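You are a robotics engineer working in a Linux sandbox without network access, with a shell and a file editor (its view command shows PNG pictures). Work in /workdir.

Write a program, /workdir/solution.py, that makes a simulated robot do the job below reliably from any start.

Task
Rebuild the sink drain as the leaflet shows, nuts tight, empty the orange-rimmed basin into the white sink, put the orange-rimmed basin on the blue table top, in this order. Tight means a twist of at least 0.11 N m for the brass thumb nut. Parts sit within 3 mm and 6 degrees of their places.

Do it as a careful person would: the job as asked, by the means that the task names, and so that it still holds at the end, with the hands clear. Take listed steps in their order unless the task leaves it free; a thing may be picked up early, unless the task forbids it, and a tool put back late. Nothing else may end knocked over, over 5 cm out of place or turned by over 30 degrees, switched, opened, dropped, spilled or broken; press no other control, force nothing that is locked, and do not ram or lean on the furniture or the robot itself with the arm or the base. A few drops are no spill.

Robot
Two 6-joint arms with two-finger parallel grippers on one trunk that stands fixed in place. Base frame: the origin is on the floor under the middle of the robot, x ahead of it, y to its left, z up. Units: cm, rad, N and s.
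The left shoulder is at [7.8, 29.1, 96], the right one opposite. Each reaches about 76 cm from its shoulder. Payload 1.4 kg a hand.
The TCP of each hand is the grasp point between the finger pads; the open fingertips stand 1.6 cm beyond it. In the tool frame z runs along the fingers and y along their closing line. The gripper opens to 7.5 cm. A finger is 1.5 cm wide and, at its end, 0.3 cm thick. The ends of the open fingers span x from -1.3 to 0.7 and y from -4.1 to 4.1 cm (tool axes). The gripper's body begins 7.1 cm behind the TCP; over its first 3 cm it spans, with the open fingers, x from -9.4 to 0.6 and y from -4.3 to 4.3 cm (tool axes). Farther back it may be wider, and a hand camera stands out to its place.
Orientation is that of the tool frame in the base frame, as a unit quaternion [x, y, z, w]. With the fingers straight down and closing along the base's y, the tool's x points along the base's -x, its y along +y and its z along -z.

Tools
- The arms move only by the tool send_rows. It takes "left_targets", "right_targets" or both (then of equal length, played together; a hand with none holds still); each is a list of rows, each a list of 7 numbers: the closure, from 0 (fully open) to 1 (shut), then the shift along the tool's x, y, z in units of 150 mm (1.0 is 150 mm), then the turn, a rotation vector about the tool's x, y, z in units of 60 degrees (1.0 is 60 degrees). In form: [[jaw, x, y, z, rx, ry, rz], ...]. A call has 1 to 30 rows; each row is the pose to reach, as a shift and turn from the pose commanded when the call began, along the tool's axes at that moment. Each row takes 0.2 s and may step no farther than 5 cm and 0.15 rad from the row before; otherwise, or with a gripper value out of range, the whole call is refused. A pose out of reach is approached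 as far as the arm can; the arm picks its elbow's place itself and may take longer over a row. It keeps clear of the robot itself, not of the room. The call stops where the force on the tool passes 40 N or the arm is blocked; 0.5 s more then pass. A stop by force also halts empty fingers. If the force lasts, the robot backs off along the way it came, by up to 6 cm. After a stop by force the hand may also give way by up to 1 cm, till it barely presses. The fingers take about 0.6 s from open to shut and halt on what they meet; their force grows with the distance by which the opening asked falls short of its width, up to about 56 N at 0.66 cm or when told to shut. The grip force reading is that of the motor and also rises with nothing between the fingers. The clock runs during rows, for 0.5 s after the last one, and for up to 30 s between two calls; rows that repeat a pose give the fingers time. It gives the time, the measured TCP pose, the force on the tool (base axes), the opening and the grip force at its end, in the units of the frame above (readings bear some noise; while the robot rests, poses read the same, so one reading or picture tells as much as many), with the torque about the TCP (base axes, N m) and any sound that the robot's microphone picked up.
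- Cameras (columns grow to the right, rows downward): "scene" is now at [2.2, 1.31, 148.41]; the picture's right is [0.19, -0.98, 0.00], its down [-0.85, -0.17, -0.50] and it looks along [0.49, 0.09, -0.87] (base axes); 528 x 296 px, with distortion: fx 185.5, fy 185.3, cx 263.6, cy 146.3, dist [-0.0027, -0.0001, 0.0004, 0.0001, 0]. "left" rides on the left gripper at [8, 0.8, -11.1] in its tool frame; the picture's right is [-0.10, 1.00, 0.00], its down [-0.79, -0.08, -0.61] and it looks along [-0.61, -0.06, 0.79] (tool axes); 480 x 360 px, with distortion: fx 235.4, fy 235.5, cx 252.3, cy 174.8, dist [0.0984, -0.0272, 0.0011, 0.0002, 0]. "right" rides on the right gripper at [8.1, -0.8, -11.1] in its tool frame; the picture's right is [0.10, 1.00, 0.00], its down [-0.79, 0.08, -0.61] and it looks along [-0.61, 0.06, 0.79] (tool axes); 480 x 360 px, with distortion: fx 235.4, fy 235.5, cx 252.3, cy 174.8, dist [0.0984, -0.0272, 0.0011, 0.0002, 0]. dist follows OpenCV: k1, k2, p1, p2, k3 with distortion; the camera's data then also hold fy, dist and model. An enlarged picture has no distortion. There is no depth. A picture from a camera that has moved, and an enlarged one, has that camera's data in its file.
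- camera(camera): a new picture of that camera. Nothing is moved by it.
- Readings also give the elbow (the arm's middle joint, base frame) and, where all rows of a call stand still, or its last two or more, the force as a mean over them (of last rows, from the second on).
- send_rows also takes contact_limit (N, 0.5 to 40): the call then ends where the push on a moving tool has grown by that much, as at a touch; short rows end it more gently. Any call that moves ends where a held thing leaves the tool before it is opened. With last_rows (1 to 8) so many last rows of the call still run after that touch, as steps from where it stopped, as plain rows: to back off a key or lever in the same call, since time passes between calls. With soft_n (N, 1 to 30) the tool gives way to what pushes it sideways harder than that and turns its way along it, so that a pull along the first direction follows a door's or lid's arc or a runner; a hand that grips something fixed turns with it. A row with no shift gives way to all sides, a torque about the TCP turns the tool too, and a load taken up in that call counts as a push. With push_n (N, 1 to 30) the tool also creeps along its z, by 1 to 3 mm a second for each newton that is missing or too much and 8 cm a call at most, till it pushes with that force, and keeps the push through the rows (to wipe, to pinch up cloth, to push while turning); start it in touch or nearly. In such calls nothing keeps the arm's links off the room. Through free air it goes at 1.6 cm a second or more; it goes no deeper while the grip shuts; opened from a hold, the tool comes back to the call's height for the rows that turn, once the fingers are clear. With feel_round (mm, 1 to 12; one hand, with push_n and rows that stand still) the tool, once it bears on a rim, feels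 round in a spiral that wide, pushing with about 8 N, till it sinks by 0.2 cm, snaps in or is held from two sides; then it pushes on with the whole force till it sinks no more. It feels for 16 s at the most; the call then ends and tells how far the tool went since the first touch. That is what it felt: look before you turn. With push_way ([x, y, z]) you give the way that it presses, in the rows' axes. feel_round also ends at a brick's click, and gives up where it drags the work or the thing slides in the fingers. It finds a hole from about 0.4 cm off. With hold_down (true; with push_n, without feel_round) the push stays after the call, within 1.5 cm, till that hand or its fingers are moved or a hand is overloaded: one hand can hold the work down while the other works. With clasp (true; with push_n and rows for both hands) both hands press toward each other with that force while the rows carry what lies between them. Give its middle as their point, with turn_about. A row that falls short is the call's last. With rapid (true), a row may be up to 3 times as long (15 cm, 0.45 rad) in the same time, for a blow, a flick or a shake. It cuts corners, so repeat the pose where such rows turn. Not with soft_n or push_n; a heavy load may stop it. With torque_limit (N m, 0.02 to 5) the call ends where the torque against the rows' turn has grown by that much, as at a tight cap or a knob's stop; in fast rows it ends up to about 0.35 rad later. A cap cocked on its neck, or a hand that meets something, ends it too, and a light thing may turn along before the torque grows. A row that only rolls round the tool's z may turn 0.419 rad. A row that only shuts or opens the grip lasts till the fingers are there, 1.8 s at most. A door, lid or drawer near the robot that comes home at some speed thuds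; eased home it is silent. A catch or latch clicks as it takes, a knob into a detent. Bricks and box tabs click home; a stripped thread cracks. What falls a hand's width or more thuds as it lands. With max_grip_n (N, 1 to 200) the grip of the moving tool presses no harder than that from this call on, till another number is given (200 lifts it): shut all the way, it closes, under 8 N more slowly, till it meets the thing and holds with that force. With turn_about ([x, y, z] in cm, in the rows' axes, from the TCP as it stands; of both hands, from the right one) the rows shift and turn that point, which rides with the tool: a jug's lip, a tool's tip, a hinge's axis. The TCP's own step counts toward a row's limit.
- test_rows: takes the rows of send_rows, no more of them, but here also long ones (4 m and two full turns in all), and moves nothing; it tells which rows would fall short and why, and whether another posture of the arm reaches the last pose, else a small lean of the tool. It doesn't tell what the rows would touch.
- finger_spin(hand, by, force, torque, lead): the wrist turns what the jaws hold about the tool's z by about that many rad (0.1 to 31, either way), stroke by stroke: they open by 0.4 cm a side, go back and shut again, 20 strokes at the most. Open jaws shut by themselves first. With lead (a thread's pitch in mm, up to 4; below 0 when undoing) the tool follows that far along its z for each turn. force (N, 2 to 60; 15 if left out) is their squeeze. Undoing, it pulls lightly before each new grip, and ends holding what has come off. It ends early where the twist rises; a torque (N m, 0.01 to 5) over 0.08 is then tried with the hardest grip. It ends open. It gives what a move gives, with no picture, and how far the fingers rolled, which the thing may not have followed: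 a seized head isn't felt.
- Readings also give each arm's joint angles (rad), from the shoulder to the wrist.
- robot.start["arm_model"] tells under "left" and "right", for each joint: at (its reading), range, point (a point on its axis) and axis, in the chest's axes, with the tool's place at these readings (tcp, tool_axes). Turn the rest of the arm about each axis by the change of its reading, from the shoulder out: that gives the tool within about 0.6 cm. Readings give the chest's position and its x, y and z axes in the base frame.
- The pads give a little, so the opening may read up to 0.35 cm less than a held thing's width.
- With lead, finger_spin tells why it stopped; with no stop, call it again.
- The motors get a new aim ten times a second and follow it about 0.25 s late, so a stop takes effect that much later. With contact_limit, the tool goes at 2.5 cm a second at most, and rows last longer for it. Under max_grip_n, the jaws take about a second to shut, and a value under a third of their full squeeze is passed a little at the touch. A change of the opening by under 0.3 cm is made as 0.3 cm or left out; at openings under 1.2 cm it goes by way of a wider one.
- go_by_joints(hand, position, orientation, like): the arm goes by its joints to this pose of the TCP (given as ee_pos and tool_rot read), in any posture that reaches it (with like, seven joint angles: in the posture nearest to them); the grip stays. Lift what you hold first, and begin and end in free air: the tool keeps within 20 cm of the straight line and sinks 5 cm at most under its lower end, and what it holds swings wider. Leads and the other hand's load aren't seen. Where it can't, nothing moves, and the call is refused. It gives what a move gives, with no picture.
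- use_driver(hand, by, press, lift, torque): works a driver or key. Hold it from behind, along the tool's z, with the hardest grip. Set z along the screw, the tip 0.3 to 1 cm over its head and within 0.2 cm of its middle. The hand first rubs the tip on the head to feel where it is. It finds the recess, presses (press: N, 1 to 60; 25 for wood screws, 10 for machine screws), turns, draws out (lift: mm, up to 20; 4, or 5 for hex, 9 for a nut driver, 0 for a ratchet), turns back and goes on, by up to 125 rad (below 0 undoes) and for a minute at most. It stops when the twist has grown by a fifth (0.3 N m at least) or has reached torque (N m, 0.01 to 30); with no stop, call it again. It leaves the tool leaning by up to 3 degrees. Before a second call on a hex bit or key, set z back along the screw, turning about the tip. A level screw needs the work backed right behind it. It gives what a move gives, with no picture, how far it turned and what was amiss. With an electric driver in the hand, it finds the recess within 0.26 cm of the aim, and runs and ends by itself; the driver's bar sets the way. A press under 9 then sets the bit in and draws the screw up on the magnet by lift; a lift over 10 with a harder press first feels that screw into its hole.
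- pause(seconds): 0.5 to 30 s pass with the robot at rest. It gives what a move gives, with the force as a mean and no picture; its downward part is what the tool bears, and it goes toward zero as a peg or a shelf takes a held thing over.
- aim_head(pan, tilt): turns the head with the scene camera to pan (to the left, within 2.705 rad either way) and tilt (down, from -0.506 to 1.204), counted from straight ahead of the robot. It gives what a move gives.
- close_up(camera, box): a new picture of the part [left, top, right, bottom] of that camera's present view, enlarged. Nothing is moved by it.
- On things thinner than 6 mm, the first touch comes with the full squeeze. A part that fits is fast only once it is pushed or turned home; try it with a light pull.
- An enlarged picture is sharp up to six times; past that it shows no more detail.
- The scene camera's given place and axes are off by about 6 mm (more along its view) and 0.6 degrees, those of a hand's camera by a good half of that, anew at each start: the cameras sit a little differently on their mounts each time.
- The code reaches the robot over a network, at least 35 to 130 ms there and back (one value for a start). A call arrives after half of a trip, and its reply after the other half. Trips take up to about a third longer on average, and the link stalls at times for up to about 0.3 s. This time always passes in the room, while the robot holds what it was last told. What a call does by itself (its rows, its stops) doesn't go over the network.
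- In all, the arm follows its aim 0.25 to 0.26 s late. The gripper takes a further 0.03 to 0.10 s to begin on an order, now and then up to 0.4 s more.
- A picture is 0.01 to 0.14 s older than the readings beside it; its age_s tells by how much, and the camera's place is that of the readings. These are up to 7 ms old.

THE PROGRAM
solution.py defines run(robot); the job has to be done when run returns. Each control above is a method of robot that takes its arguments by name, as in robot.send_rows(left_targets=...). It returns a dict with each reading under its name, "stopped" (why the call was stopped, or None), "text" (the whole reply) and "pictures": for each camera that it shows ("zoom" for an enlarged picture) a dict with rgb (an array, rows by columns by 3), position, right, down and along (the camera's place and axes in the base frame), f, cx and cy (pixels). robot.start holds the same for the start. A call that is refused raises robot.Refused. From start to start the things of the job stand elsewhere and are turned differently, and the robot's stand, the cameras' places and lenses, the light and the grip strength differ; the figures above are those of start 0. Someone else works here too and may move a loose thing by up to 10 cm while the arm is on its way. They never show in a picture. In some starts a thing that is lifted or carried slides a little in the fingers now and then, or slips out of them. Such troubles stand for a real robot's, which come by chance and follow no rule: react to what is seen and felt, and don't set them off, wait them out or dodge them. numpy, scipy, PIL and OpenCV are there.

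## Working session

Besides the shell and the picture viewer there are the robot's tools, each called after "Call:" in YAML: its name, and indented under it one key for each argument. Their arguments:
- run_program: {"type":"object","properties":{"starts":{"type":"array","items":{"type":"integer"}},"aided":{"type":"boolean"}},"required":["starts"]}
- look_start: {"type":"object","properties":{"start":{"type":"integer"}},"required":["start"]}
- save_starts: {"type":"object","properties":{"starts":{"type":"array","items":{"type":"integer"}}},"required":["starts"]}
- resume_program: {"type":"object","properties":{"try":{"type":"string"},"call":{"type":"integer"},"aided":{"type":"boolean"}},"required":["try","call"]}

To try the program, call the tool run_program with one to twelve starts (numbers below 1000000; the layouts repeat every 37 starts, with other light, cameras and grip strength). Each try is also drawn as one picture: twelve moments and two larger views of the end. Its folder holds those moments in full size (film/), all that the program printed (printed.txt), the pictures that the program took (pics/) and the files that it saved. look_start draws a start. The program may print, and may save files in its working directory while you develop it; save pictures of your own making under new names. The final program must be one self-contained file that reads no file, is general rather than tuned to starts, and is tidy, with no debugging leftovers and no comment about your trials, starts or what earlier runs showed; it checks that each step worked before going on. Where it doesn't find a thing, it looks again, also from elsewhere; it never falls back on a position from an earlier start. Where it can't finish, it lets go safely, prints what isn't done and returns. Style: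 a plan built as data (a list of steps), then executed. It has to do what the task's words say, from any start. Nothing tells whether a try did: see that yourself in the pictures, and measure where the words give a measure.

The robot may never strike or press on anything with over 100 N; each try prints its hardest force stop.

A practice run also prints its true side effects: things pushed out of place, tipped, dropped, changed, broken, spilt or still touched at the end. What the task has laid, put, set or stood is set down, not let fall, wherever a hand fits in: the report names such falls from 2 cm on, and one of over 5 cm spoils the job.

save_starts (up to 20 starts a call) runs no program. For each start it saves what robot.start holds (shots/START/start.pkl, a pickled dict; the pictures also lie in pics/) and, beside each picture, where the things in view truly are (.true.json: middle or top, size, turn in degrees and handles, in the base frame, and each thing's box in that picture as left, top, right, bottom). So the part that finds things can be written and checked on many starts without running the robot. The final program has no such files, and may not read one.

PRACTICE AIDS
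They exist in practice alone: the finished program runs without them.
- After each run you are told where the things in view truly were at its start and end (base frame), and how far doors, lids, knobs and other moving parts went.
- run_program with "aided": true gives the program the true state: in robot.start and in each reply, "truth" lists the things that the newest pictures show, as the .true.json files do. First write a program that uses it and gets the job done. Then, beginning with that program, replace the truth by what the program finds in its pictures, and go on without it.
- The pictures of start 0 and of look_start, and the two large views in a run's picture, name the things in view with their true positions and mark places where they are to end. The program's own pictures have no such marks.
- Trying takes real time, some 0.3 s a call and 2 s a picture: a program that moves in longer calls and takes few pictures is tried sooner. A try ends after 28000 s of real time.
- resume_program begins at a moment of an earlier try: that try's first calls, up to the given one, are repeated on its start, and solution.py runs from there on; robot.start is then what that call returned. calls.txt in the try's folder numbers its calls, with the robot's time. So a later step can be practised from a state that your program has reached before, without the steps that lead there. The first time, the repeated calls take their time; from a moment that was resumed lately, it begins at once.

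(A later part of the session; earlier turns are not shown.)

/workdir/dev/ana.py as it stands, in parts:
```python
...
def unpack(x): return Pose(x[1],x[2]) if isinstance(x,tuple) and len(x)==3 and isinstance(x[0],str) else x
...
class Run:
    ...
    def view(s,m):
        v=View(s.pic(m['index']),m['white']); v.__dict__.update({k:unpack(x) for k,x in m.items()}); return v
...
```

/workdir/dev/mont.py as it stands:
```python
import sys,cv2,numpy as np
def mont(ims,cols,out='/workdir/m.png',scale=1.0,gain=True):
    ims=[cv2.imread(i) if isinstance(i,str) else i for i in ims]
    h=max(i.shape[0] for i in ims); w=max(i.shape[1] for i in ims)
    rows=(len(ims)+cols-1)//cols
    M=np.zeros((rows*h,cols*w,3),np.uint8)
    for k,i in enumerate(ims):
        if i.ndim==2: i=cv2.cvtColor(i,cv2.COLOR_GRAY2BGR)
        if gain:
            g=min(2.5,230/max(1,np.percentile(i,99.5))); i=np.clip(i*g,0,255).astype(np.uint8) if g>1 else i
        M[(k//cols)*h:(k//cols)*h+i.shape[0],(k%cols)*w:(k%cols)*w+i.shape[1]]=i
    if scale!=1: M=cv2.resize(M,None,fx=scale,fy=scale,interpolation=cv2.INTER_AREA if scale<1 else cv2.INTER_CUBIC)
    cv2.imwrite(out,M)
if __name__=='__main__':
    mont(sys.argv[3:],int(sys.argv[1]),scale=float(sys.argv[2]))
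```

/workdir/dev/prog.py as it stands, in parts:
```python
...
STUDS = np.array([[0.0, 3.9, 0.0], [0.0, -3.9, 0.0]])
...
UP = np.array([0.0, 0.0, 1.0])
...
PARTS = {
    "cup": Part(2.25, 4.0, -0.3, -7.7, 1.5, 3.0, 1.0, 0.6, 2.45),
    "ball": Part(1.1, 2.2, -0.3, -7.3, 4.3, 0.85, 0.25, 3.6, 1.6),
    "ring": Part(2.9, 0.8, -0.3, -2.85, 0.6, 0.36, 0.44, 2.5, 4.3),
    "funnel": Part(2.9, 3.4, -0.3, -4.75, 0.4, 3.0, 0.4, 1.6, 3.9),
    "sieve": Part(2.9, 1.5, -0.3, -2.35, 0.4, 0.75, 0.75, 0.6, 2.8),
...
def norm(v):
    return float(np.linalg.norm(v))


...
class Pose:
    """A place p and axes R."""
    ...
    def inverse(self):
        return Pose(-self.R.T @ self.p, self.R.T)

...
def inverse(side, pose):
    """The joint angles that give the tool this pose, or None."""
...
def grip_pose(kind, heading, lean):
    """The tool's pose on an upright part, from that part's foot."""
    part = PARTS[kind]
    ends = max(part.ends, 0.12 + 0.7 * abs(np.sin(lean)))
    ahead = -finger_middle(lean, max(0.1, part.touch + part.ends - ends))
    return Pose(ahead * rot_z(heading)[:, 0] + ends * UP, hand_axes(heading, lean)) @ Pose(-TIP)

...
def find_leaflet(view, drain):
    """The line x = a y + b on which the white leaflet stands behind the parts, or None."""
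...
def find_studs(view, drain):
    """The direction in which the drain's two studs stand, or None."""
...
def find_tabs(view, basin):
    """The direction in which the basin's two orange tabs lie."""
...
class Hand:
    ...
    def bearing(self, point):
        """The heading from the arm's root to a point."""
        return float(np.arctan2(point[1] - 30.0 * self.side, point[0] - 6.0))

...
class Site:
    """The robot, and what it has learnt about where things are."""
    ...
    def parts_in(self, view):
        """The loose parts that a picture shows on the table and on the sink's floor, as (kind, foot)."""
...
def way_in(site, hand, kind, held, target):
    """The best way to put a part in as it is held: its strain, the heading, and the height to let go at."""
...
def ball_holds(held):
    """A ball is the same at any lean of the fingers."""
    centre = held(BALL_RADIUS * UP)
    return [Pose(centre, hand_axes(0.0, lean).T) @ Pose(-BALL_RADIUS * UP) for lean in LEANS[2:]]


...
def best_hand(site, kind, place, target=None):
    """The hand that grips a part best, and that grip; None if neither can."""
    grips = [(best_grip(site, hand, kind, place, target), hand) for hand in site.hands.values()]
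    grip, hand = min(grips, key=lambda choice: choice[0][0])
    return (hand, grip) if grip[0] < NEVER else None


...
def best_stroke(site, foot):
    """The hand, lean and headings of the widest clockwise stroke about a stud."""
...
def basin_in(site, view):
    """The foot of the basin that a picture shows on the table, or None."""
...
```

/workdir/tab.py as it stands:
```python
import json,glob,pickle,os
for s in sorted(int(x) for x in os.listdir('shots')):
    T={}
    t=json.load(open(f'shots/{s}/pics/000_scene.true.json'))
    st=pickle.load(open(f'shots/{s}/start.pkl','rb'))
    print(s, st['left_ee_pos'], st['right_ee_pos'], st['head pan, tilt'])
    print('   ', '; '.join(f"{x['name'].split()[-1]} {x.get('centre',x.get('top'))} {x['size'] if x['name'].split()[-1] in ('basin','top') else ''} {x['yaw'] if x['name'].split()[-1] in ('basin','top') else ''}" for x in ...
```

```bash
        raise Trouble("the arm cannot pour from where the basin stands")
    return best[1]


def basin_in(site, view):
    """The foot of the basin that a picture shows on the table, or None."""
    places = grid(site.drain[:2] - (45, 85), site.drain[:2] + (50, 10), TABLE_Z, 0.5)
    foot, score = best_patch(places, patch_scores(view, "basin", places))
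    if score < 0.3:
        return None
    found = fit(view, "basin", fit(view, "basin", Pose(foot), 0.8, 0.02).pose, 0.4, 0.02)
    return found.pose.p if found.good() and found.pose.tilt < 0.1 and abs(found.pose.p[2] - TABLE_Z) < 2.0 else None


def find_basin(site):
    for reach in (0, 15):
        view = site.head_view(site.drain[0] + np.array([-25 - reach, 28 + reach]),
                              site.drain[1] + np.array([-68, -15 + reach]), [TABLE_Z, TABLE_Z + BASIN_HEIGHT])
        foot = basin_in(site, view)
        if foot is not None:
            return np.r_[foot[:2], TABLE_Z]
    raise Trouble("the basin was not found")


def sight_rim(hand, basin, spread, tilt):
    """The basin's pose from the part of its rim that the hand's camera sees; None if it is not there."""
    found = fit(hand.look(), "basin", basin, spread, tilt)
    return found.pose if found.good(0.5, 0.1) else None


def grip_basin(site):
    """Shut the right hand on the basin's rim.  Gives the pour that this grip was chosen for."""
    hand = site.hands["right"]
    foot = find_basin(site)
    hand.ask_gap(5.0)
    site.go_to_see(hand, foot + BASIN_HEIGHT * UP, 0.0, 0.8, 36.0)
    view = hand.look()
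    foot = basin_in(site, view)
    if foot is None:
        raise Trouble("the basin is not where it was seen")
    yaw, pour, lip = plan_pour(site, hand, foot, find_tabs(view, foot))
    place = Pose(foot, rot_z(yaw))
    site.travel(hand, place @ rim_grip(pour[0], -5.0))
    hand.creep(place @ rim_grip(pour[0], -3.5))
    seen = sight_rim(hand, place, 0.5, 0.01)
    if seen is None or norm(seen.p - place.p) > 2.5:
        raise Trouble("the basin is not where it was seen")
    place = Pose(seen.p, place.R)
    for depth in (-2.0, 0.0, 2.0, RIM_DEPTH):
        miss = hand.creep(place @ rim_grip(pour[0], depth))
    site.basin, hand.held = place, hand.pose().inverse() @ place
    hand.set_gap(0.0, rows=3, max_grip_n=200)
    if norm(miss) > 0.8 or not 1.0 < hand.gap < 3.2:
        release_basin(site)
        raise Trouble("the fingers missed the basin's rim")
    hand.load = "basin"
    return pour, lip


def release_basin(site):
    hand = site.hands["right"]
    hand.load = None
    hand.set_gap(5.0, rows=3)
    hand.move(hand.goal.shifted(site.basin.R @ (rim_grip(1, -5.0).p - rim_grip(1).p)), 5.0)


def carry(hand, poses, speed=6.0):
    """Take the basin through poses."""
    for pose in poses:
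        done = hand.bear(pose @ hand.held.inverse(), speed) or hand.bear(pose @ hand.held.inverse(), speed)
        if not hand.holds():
            raise Trouble("the basin slipped out of the fingers")
        if not done:
            raise Trouble("the arm was stopped with the basin")


def sight_basin_held(hand):
    """Bring up to date how the basin hangs in the hand."""
    seen = sight_rim(hand, hand.pose() @ hand.held, 0.8, 0.06)
    if seen is not None:
        hand.held = hand.pose().inverse() @ seen


def empty_basin(site):
    hand = site.hands["right"]
    for attempt in range(4):
        try:
            pour, lip = grip_basin(site)
            break
        except Trouble:
            if attempt == 3:
                raise
    heights = (0.7, 1.4, 2.1, 2.8, 3.4, 4.0, 4.0)
    carry(hand, [site.basin.shifted(UP * height) for height in heights], 3.0)
    sight_basin_held(hand)
    carry(hand, between(site.basin.shifted(UP * 4.0), tilted(site, pour, lip, 0.0)))
    tilts = [0.2, 0.4, 0.55, 0.7] + list(np.arange(0.8, FULL_TILT + 0.01, 0.1))
    for k, tilt in enumerate(tilts):
        carry(hand, [tilted(site, pour, lip, tilt)], 4.0)
        if k % 4 == 2:
            sight_basin_held(hand)
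    site.link.call("pause", seconds=3.0)
    reached = (hand.pose() @ hand.held).tilt
    carry(hand, [tilted(site, pour, lip, tilt) for tilt in np.linspace(FULL_TILT, 0.0, 8)[1:]])
    if reached < 1.5:
        raise Trouble("the basin could not be tilted far enough")


def put_basin_down(site):
    """Set the basin down where it stood, and check that it stands there."""
    hand = site.hands["right"]
    sight_basin_held(hand)
    over = site.basin.shifted(UP * 4.0)
    carry(hand, between(hand.goal @ hand.held, over))
    sight_basin_held(hand)
    carry(hand, [site.basin.shifted(UP * height) for height in (3.0, 2.0, 1.2, 0.6)], 3.0)
    sag = hand.sag
    for share in (0.66, 0.33, 0.0):
        hand.sag = share * sag
        hand.move(site.basin @ hand.held.inverse(), 3.0, rest=1)
    release_basin(site)
    foot = find_basin(site)
    if abs(foot[1] - site.drain[1]) > TABLE_SIDE - 5 or site.in_sink(foot) > -8:
        raise Trouble("the basin does not stand on the table top")
EOF
cat > src/g_plan.py <<'EOF'


# ------------------------------------------------------------------ the plan

def clear_hands(site):
    for hand in site.hands.values():
        site.park(hand)


PLAN = [
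    ("find the drain", find_drain, ()),
    ("calibrate the right arm", calibrate, ("right",)),
    ("calibrate the left arm", calibrate, ("left",)),
    ("put in the trap cup", put_in, ("cup",)),
    ("put in the float ball", put_in, ("ball",)),
    ("put in the seal ring", put_in, ("ring",)),
    ("put in the dip funnel", put_in, ("funnel",)),
    ("put in the hair sieve", put_in, ("sieve",)),
    ("put on the grate", put_in, ("grate",)),
    ("put on the first nut", put_in, ("nut", 0)),
    ("tighten the first nut", tighten, (0,)),
    ("put on the second nut", put_in, ("nut", 1)),
    ("tighten the second nut", tighten, (1,)),
    ("empty the basin into the sink", empty_basin, ()),
    ("put the basin on the table top", put_basin_down, ()),
    ("take the hands away", clear_hands, ()),
]


def give_up(site):
    """Set down whatever is held, and take the hands away."""
    for hand in site.hands.values():
        try:
            if hand.holds():
                put_basin_down(site) if hand.load == "basin" else set_aside(site, hand)
            hand.load = None
            site.park(hand)
        except Trouble as trouble:
            print("The %s hand is not clear: %s." % (hand.name, trouble))


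def run(robot):
    site = Site(robot)
    for done, (_, step, arguments) in enumerate(PLAN):
        try:
            step(site, *arguments)
        except Trouble as trouble:
            give_up(site)
            print("Stopped, as %s.  Not done: %s." % (trouble, "; ".join(name for name, *_ in PLAN[done:])))
            return
EOF
python3 - <<'EOF'
s=open('dbg.py').read()
s=s.replace("def fit(view, kind, guess, spread, tilt=0.02, rims=None, mask=None, **k):\n    f = _fit(view, kind, guess, spread, tilt, rims, mask, **k)","def fit(view, kind, guess, spread, tilt=0.02, mask=None, rims=None):\n    f = _fit(view, kind, guess, spread, tilt, mask)")
open('dbg.py','w').write(s)
s=open('ana.py').read()
s=s.replace("outline(kind,pose,v.camera.p,rims)","outline(kind,pose,v.camera.p)")
open('ana.py','w').write(s)
EOF
./build.sh; python3 -c "import prog"
```

```text
(no output)
```

```bash
cd /workdir/dev; cat > off.py <<'EOF'
from ana import *
import re,time
T={}
for l in os.popen('cd ..; python3 tab.py').read().split('\n'):
    if l[:1].isdigit(): k=int(l.split()[0])
    elif l.strip(): T[k]=[(a,np.array(eval(b))) for a,b in re.findall(r'(\w+) (\[[^\]]*\])',l)]
class Fake:
    def __init__(s,k): s.start=pickle.load(open('/workdir/shots/%d/start.pkl'%k,'rb'))
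def mk(k):
    s=Site(Fake(k)); top=[p for a,p in T[k] if a=='top'][0]; s.drain=np.r_[top[0]-11,top[1],67]
    s.loose=[(a,np.r_[p[:2],74.4 if a=='ball' and p[2]>75.3 else 74]) for a,p in T[k] if a in PARTS]
    return s
EOF
cat > e6.py <<'EOF'
from off import *
for k in (0,2,3,5,9,11,14,16,17,19):
    R=Run('26.%d'%k); s=mk(k); d0=s.drain; s.drain=d=R.check['d']['site'][3]['drain']; tru=s.loose
    v=R.view(R.fits[-3]['view']); t=time.time(); s.leaflet=find_leaflet(v,d); P=s.parts_in(v); t=time.time()-t
    print(k,'leaf',s.leaflet is not None and (np.polyval(s.leaflet,d[1]+np.array([20,40]))-d[0]),' '.join('%s %.1f'%(a,min([norm(p-(d-d0)-q) for b,q in tru if a==b] or [-1])) for a,p in P),'%.1fs'%t,end=' ')
    v=R.view(R.fits[-1]['view']); b=basin_in(s,v); print('basin',b is not None and b-(d-d0)-[p for a,p in T[k] if a=='basin'][0]+[0,0,5.8],b is not None and round(np.degrees(find_tabs(v,b))))
for r in ('12.1','12.8','11.1','11.8'):
    R=Run(r); last={f['view']['index']:f for f in R.fits if f['kind']=='drain' and f['view']['joints'] is not None}
    print(r,[ (lambda a:a and round(np.degrees(a),1))(find_studs(R.view(f['view']),unpack(f['pose']))) for f in last.values()])
EOF
python3 e6.py
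```

```text
0 leaf [23.31 23.95] grate 0.3 sieve 0.2 funnel 0.3 cup 0.3 ring 0.3 ball 0.4 nut 0.4 nut 0.3 0.7s basin [-0.54  0.38  0.01] -43
2 leaf [19.23 19.74] grate 0.2 sieve 0.4 funnel 0.2 cup 0.5 ring 0.4 ball 0.7 nut 0.6 nut 0.4 0.7s basin [-1.04  0.64  1.45] -17
3 leaf [26.05 25.85] grate 0.6 sieve 0.3 funnel 0.5 cup 0.6 ring 0.4 ball 0.3 nut 0.5 nut 0.5 0.7s basin [0.3  0.41 0.12] -68
5 leaf [22.7  24.01] grate 0.6 sieve 0.3 funnel 0.2 cup 0.4 ring 0.7 ball 0.7 nut 0.7 nut 0.4 0.7s basin [ 0.21  0.54 -0.58] -60
9 leaf [13.78 18.53] grate 0.2 sieve 0.2 funnel 0.2 cup 0.4 ring 0.2 ball 0.2 nut 0.1 nut 0.2 0.7s basin [-0.27  0.47 -0.04] 28
11 leaf [24.77 26.05] grate 0.7 sieve 0.5 funnel 0.6 cup 0.8 ring 1.2 ball 0.4 nut 0.8 nut 0.5 0.7s basin [-1.13  0.37  0.81] -6
14 leaf [25.   24.24] grate 0.5 sieve 0.8 funnel 0.5 cup 0.3 ring 0.4 ball 0.9 nut 0.3 nut 0.8 0.7s basin [-0.57  0.53  1.35] -11
16 leaf [24.86 22.62] grate 0.7 sieve 1.0 funnel 0.5 cup 0.8 ring 0.5 ball -1.0 nut 0.5 nut 0.9 0.7s basin False False
17 leaf [22.94 20.45] grate 0.8 sieve 0.4 funnel 0.6 cup 1.0 ring 0.7 ball 0.8 nut 0.6 nut 0.6 0.7s basin [-0.61  0.49 -0.3 ] -22
19 leaf [19.73 19.2 ] grate 0.8 sieve 0.4 funnel 0.3 cup 0.7 ring 0.5 ball 0.6 nut 0.3 nut 0.7 0.7s basin [-0.32  0.65  1.53] 57
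12.1 [np.float64(95.4), np.float64(91.3), np.float64(89.9), np.float64(90.6), np.float64(89.8), np.float64(89.1), np.float64(89.2), np.float64(89.1), np.float64(89.6), np.float64(88.8), np.float64(88.6), np.float64(88.9)]
12.8 [np.float64(91.8), np.float64(92.5), np.float64(88.3), np.float64(91.3), np.float64(89.1), np.float64(91.6), np.float64(88.1), np.float64(90.2), np.float64(89.7), np.float64(89.7), np.float64(89.4), np.float64(89.8)]
11.1 []
11.8 []
```

```bash
cd /workdir/dev; cat > e7.py <<'EOF'
from off import *
for k in map(int,sys.argv[1:]):
    s=mk(k); out=[]; t=time.time(); n=0
    for kind in ('cup','ball','ring','funnel','sieve','grate','nut','nut'):
        ii=[i for i,(a,p) in enumerate(s.loose) if a==kind]
        if not ii: continue
        i=ii[0]; p=s.loose[i][1]; tg=s.drain+(STUDS[n] if kind=='nut' else 0); n+=kind=='nut'
        c=best_hand(s,kind,Pose(p),tg); tag=''
        if c is None: c=best_hand(s,kind,Pose(p)); tag='RELAY'
        if c is None: out.append(kind+' NONE'); continue
        h,(cost,hd,lean)=c; held=grip_pose(kind,hd,lean).inverse(); del s.loose[i]
        w=min(way_in(s,h,kind,x,tg) for x in (ball_holds(held) if kind=='ball' else [held]))
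        out.append('%s%s %s c%.1f t%.1f l%.2f>(%.1f %.1f)'%(kind,tag,h.name[0],cost,hd-h.bearing(p),lean,min(w[0],99),w[2]-PARTS[kind].seat))
    t1=time.time()-t; st=[best_stroke(s,s.drain+x-.3*UP) for x in STUDS]
    print(k,s.drain[:2],'; '.join(out),'%.0fs'%t1,[(h.name[0],l,len(r)) for h,l,r in st],flush=True)
EOF
(python3 e7.py 0 1 2 3 4 5 6 7 8 9 > /tmp/a.txt & python3 e7.py 10 11 12 13 14 15 16 17 18 19 > /tmp/b.txt; wait); cat /tmp/a.txt /tmp/b.txt
```

```text
0 [46.9 -5. ] cup l c0.7 t-0.0 l0.55>(0.5 1.1); ball l c0.0 t0.4 l0.30>(0.9 3.0); ring r c0.1 t-0.0 l0.40>(0.1 0.1); funnel l c0.0 t-0.0 l0.35>(0.0 0.1); sieve l c0.0 t-0.0 l0.35>(0.0 0.1); grate l c0.1 t0.4 l0.35>(0.0 0.1); nut l c1.0 t1.2 l0.40>(0.0 0.1); nut l c0.0 t-0.0 l0.40>(0.0 0.1) 2s [('l', 0.22, 29), ('r', 0.22, 29)]
1 [46.9 -5. ] cup l c0.1 t-0.0 l0.35>(0.1 0.1); ball l c0.0 t-0.0 l0.35>(0.9 3.0); ring l c0.0 t-0.0 l0.35>(0.0 0.1); funnel l c0.0 t-0.0 l0.35>(0.0 0.1); sieve l c0.0 t-0.0 l0.35>(0.0 0.1); grate l c0.1 t0.4 l0.35>(0.0 0.1); nut l c0.0 t-0.0 l0.35>(0.0 0.1); nut l c0.1 t-0.4 l0.40>(0.0 0.1) 2s [('l', 0.22, 29), ('r', 0.22, 29)]
2 [51.9 -5. ] cup r c0.0 t-0.0 l0.35>(0.0 0.1); ball l c0.8 t-0.0 l0.25>(1.0 3.1); ring r c0.1 t0.2 l0.40>(0.1 0.1); funnel l c0.1 t-0.0 l0.45>(0.0 0.1); sieve l c0.1 t-0.0 l0.45>(0.0 0.1); grate l c0.1 t0.4 l0.45>(0.0 0.1); nut l c0.0 t-0.0 l0.35>(0.0 0.1); nut l c0.2 t-0.0 l0.55>(0.0 0.1) 3s [('r', 0.38, 25), ('r', 0.22, 29)]
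3 [46.9  5. ] cup l c0.3 t-0.0 l0.45>(0.2 0.8); ball l c0.0 t-0.0 l0.35>(0.9 3.0); ring l c0.1 t-0.0 l0.35>(0.1 0.1); funnel l c0.1 t0.6 l0.30>(0.0 0.1); sieve l c0.0 t-0.0 l0.35>(0.0 0.1); grate l c0.1 t0.2 l0.45>(0.1 0.1); nut l c0.0 t-0.0 l0.35>(0.0 0.1); nut l c0.0 t-0.0 l0.35>(0.0 0.1) 2s [('l', 0.22, 29), ('l', 0.3, 29)]
4 [ 51.9 -10. ] cup l c1.3 t-0.0 l0.55>(1.1 1.1); ball l c0.0 t-0.0 l0.35>(1.3 3.3); ring l c0.6 t-0.0 l0.65>(0.3 0.2); funnel l c0.4 t-0.0 l0.60>(0.1 0.1); sieve r c0.0 t-0.0 l0.35>(0.0 0.1); grate l c0.4 t0.8 l0.60>(0.0 0.1); nut l c0.1 t-0.0 l0.50>(0.0 0.1); nut r c0.1 t-0.0 l0.50>(0.0 0.1) 3s [('r', 0.3, 29), ('r', 0.22, 29)]
5 [ 46.9 -10. ] cup r c0.1 t-0.0 l0.40>(0.1 0.3); ball r c0.8 t-0.0 l0.25>(0.9 3.0); ring l c0.2 t0.6 l0.45>(0.1 0.1); funnel l c0.1 t-0.0 l0.50>(0.0 0.1); sieve l c0.1 t-0.0 l0.45>(0.0 0.1); grate l c0.1 t0.6 l0.45>(0.0 0.1); nut l c0.1 t-0.0 l0.45>(0.0 0.1); nut l c0.2 t-0.0 l0.55>(0.0 0.1) 3s [('r', 0.3, 29), ('r', 0.22, 29)]
6 [41.9  0. ] cup l c0.1 t-0.0 l0.35>(0.1 0.1); ball l c1.1 t0.6 l0.00>(0.9 3.0); ring l c0.1 t0.4 l0.35>(0.0 0.1); funnel l c0.0 t-0.0 l0.35>(0.0 0.1); sieve l c0.0 t-0.0 l0.35>(0.0 0.1); grate l c0.1 t0.4 l0.35>(0.0 0.1); nut r c0.1 t-0.0 l0.50>(0.0 0.1); nut l c0.1 t0.6 l0.35>(0.0 0.1) 2s [('l', 0.22, 29), ('l', 0.3, 29)]
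7 [46.9 -5. ] cup l c0.1 t0.4 l0.35>(0.1 0.1); ball l c0.2 t1.0 l0.35>(0.9 3.0); ring l c0.0 t-0.0 l0.35>(0.0 0.1); funnel l c0.0 t-0.0 l0.35>(0.0 0.1); sieve l c0.0 t-0.0 l0.35>(0.0 0.1); grate l c0.1 t0.4 l0.35>(0.1 0.1); nut l c0.3 t-1.0 l0.25>(0.0 0.1); nut l c0.0 t-0.0 l0.40>(0.0 0.1) 3s [('l', 0.22, 29), ('r', 0.22, 29)]
8 [41.9  0. ] cup l c0.1 t-0.0 l0.35>(0.1 0.1); ball l c0.9 t-1.0 l0.45>(0.9 3.0); ring r c0.1 t-0.0 l0.45>(0.1 0.1); funnel l c0.0 t-0.0 l0.35>(0.0 0.1); sieve l c0.7 t-1.2 l0.15>(0.0 0.1); grate l c0.0 t0.2 l0.35>(0.0 0.1); nut l c0.0 t0.2 l0.35>(0.0 0.1); nut l c0.0 t-0.0 l0.35>(0.0 0.1) 4s [('l', 0.22, 29), ('l', 0.3, 29)]
9 [ 36.9 -10. ] cup l c2.7 t-0.6 l-0.05>(0.9 1.3); ball r c0.0 t0.2 l0.35>(0.9 3.0); ring l c0.1 t-0.4 l0.35>(0.0 0.1); funnel l c0.0 t-0.0 l0.35>(0.0 0.1); sieve r c0.1 t0.6 l0.35>(0.0 0.1); grate l c0.1 t0.2 l0.35>(0.0 0.1); nut r c0.0 t-0.0 l0.35>(0.0 0.1); nut l c0.2 t-1.0 l0.35>(0.0 0.1) 3s [('l', 0.22, 29), ('l', 0.3, 27)]
10 [41.9  5. ] cup l c0.1 t0.4 l0.30>(0.1 0.1); ball l c0.0 t-0.0 l0.35>(0.9 3.0); ring l c0.1 t-0.0 l0.35>(0.1 0.1); funnel l c0.0 t-0.0 l0.35>(0.0 0.1); sieve l c0.0 t-0.0 l0.35>(0.0 0.1); grate l c0.1 t0.4 l0.35>(0.0 0.1); nut l c0.1 t0.4 l0.35>(0.0 0.1); nut l c0.0 t-0.0 l0.35>(0.0 0.1) 5s [('l', 0.22, 29), ('l', 0.3, 29)]
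11 [ 41.9 -10. ] cup l c0.1 t0.2 l0.35>(0.1 0.1); ball r c0.4 t-1.2 l0.50>(0.9 3.0); ring l c0.0 t-0.0 l0.35>(0.0 0.1); funnel r c0.0 t-0.0 l0.35>(0.0 0.1); sieve l c0.0 t-0.0 l0.35>(0.0 0.1); grate l c0.1 t0.6 l0.35>(0.0 0.1); nut r c0.7 t-0.0 l0.70>(0.0 0.1); nut l c0.0 t-0.0 l0.40>(0.0 0.1) 5s [('l', 0.22, 29), ('r', 0.22, 29)]
12 [51.9  5. ] cup l c0.0 t-0.0 l0.35>(0.0 0.1); ball l c0.2 t-0.6 l0.25>(0.9 3.0); ring l c0.1 t-0.0 l0.35>(0.1 0.1); funnel l c0.0 t-0.0 l0.35>(0.0 0.1); sieve l c0.0 t-0.0 l0.35>(0.0 0.1); grate l c0.1 t0.4 l0.35>(0.0 0.1); nut l c0.3 t0.8 l0.20>(0.0 0.1); nut l c0.0 t-0.0 l0.35>(0.0 0.1) 5s [('l', 0.22, 29), ('l', 0.38, 25)]
13 [46.9  5. ] cup l c0.0 t-0.0 l0.35>(0.0 0.1); ball l c0.0 t-0.0 l0.35>(0.9 3.0); ring l c0.1 t-0.0 l0.35>(0.1 0.1); funnel l c0.0 t-0.0 l0.35>(0.0 0.1); sieve l c0.1 t0.4 l0.35>(0.0 0.1); grate l c0.1 t0.4 l0.35>(0.1 0.1); nut l c0.0 t-0.0 l0.35>(0.0 0.1); nut l c0.0 t-0.0 l0.35>(0.0 0.1) 5s [('l', 0.22, 29), ('l', 0.3, 29)]
14 [46.9  0. ] cup l c0.1 t-0.0 l0.35>(0.1 0.1); ball l c0.0 t-0.0 l0.40>(0.9 3.0); ring l c0.2 t-0.8 l0.30>(0.1 0.1); funnel l c0.0 t-0.0 l0.35>(0.0 0.1); sieve l c0.0 t0.2 l0.35>(0.0 0.1); grate l c0.1 t0.4 l0.35>(0.1 0.1); nut l c0.0 t-0.0 l0.35>(0.0 0.1); nut l c0.0 t-0.0 l0.35>(0.0 0.1) 3s [('l', 0.22, 29), ('l', 0.3, 29)]
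15 [41.9 -5. ] cup l c0.1 t-0.0 l0.35>(0.1 0.1); ball r c0.0 t-0.0 l0.40>(0.9 3.0); ring l c0.0 t-0.0 l0.35>(0.0 0.1); funnel l c0.0 t-0.0 l0.35>(0.0 0.1); sieve l c0.0 t-0.0 l0.35>(0.0 0.1); grate l c0.1 t0.4 l0.35>(0.0 0.1); nut l c0.0 t-0.0 l0.35>(0.0 0.1); nut l c1.1 t-1.2 l0.30>(0.0 0.1) 3s [('l', 0.22, 29), ('l', 0.3, 29)]
16 [ 51.9 -10. ] cup l c1.3 t-0.0 l0.55>(1.1 1.1); ring r c0.2 t-0.0 l0.55>(0.1 0.1); funnel l c0.4 t-0.0 l0.60>(0.1 0.1); sieve l c0.3 t-0.0 l0.60>(0.0 0.1); grate l c0.4 t0.8 l0.60>(0.0 0.1); nut r c1.1 t0.6 l0.35>(0.0 0.1); nut l c0.5 t-0.0 l0.70>(0.0 0.1) 2s [('r', 0.3, 29), ('r', 0.22, 29)]
17 [46.9 -5. ] cup l c0.1 t-0.0 l0.35>(0.1 0.1); ball r c0.8 t-0.0 l0.25>(0.9 3.0); ring r c0.1 t-0.0 l0.35>(0.1 0.1); funnel l c0.0 t-0.0 l0.35>(0.0 0.1); sieve l c0.0 t-0.0 l0.35>(0.0 0.1); grate l c0.1 t0.4 l0.35>(0.0 0.1); nut l c0.0 t-0.0 l0.35>(0.0 0.1); nut r c1.1 t0.6 l0.30>(0.0 0.1) 2s [('l', 0.22, 29), ('r', 0.22, 29)]
18 [41.9  5. ] cup l c0.1 t-0.0 l0.35>(0.1 0.1); ball l c0.1 t0.6 l0.30>(0.9 3.0); ring l c0.1 t-0.0 l0.35>(0.1 0.1); funnel l c0.0 t-0.0 l0.35>(0.0 0.1); sieve l c0.0 t-0.0 l0.35>(0.0 0.1); grate l c0.1 t0.4 l0.35>(0.0 0.1); nut NONE; nut NONE 2s [('l', 0.22, 29), ('l', 0.3, 29)]
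19 [ 41.9 -10. ] cup l c1.0 t1.4 l0.35>(0.1 0.1); ball l c0.0 t-0.0 l0.35>(1.0 3.0); ring r c0.1 t-0.0 l0.35>(0.1 0.1); funnel l c0.0 t-0.0 l0.35>(0.0 0.1); sieve l c0.0 t-0.0 l0.35>(0.0 0.1); grate l c0.1 t0.4 l0.35>(0.0 0.1); nut l c0.1 t0.4 l0.25>(0.0 0.1); nut r c0.9 t0.6 l0.35>(0.0 0.1) 3s [('l', 0.22, 29), ('r', 0.22, 29)]
```

```bash
cd /workdir; ls dev dev/src; wc -l dev/src/*
```

```text
dev:
a1.py
a2.py
a3.py
a4.py
a5.py
a6.py
a7.py
ana.py
b1.py
b2.py
b3.py
b4.py
b5.py
b6.py
b7.py
b8.py
b9.py
build.sh
c1.py
cm.py
d1.py
d2.py
d3.py
d4.py
d5.py
d6.py
dbg.py
e1.py
e2.py
e3.py
e4.py
e5.py
e6.py
e7.py
fr.py
kin.py
lib0.py
lib1.py
mk.sh
mont.py
off.py
prog.py
res.py
rz.py
src
src_old1
t1.py
t10.py
t11.py
t12.py
t13.py
t2.py
t3.py
t4.py
t5.py
t6.py
t7.py
t8.py
t9.py
vis0.py
vis1.py

dev/src:
a_base.py
b_vision.py
c_hand.py
d_site.py
e_parts.py
f_basin.py
g_plan.py
  332 dev/src/a_base.py
  398 dev/src/b_vision.py
  255 dev/src/c_hand.py
  230 dev/src/d_site.py
  396 dev/src/e_parts.py
  216 dev/src/f_basin.py
   50 dev/src/g_plan.py
 1877 total
```

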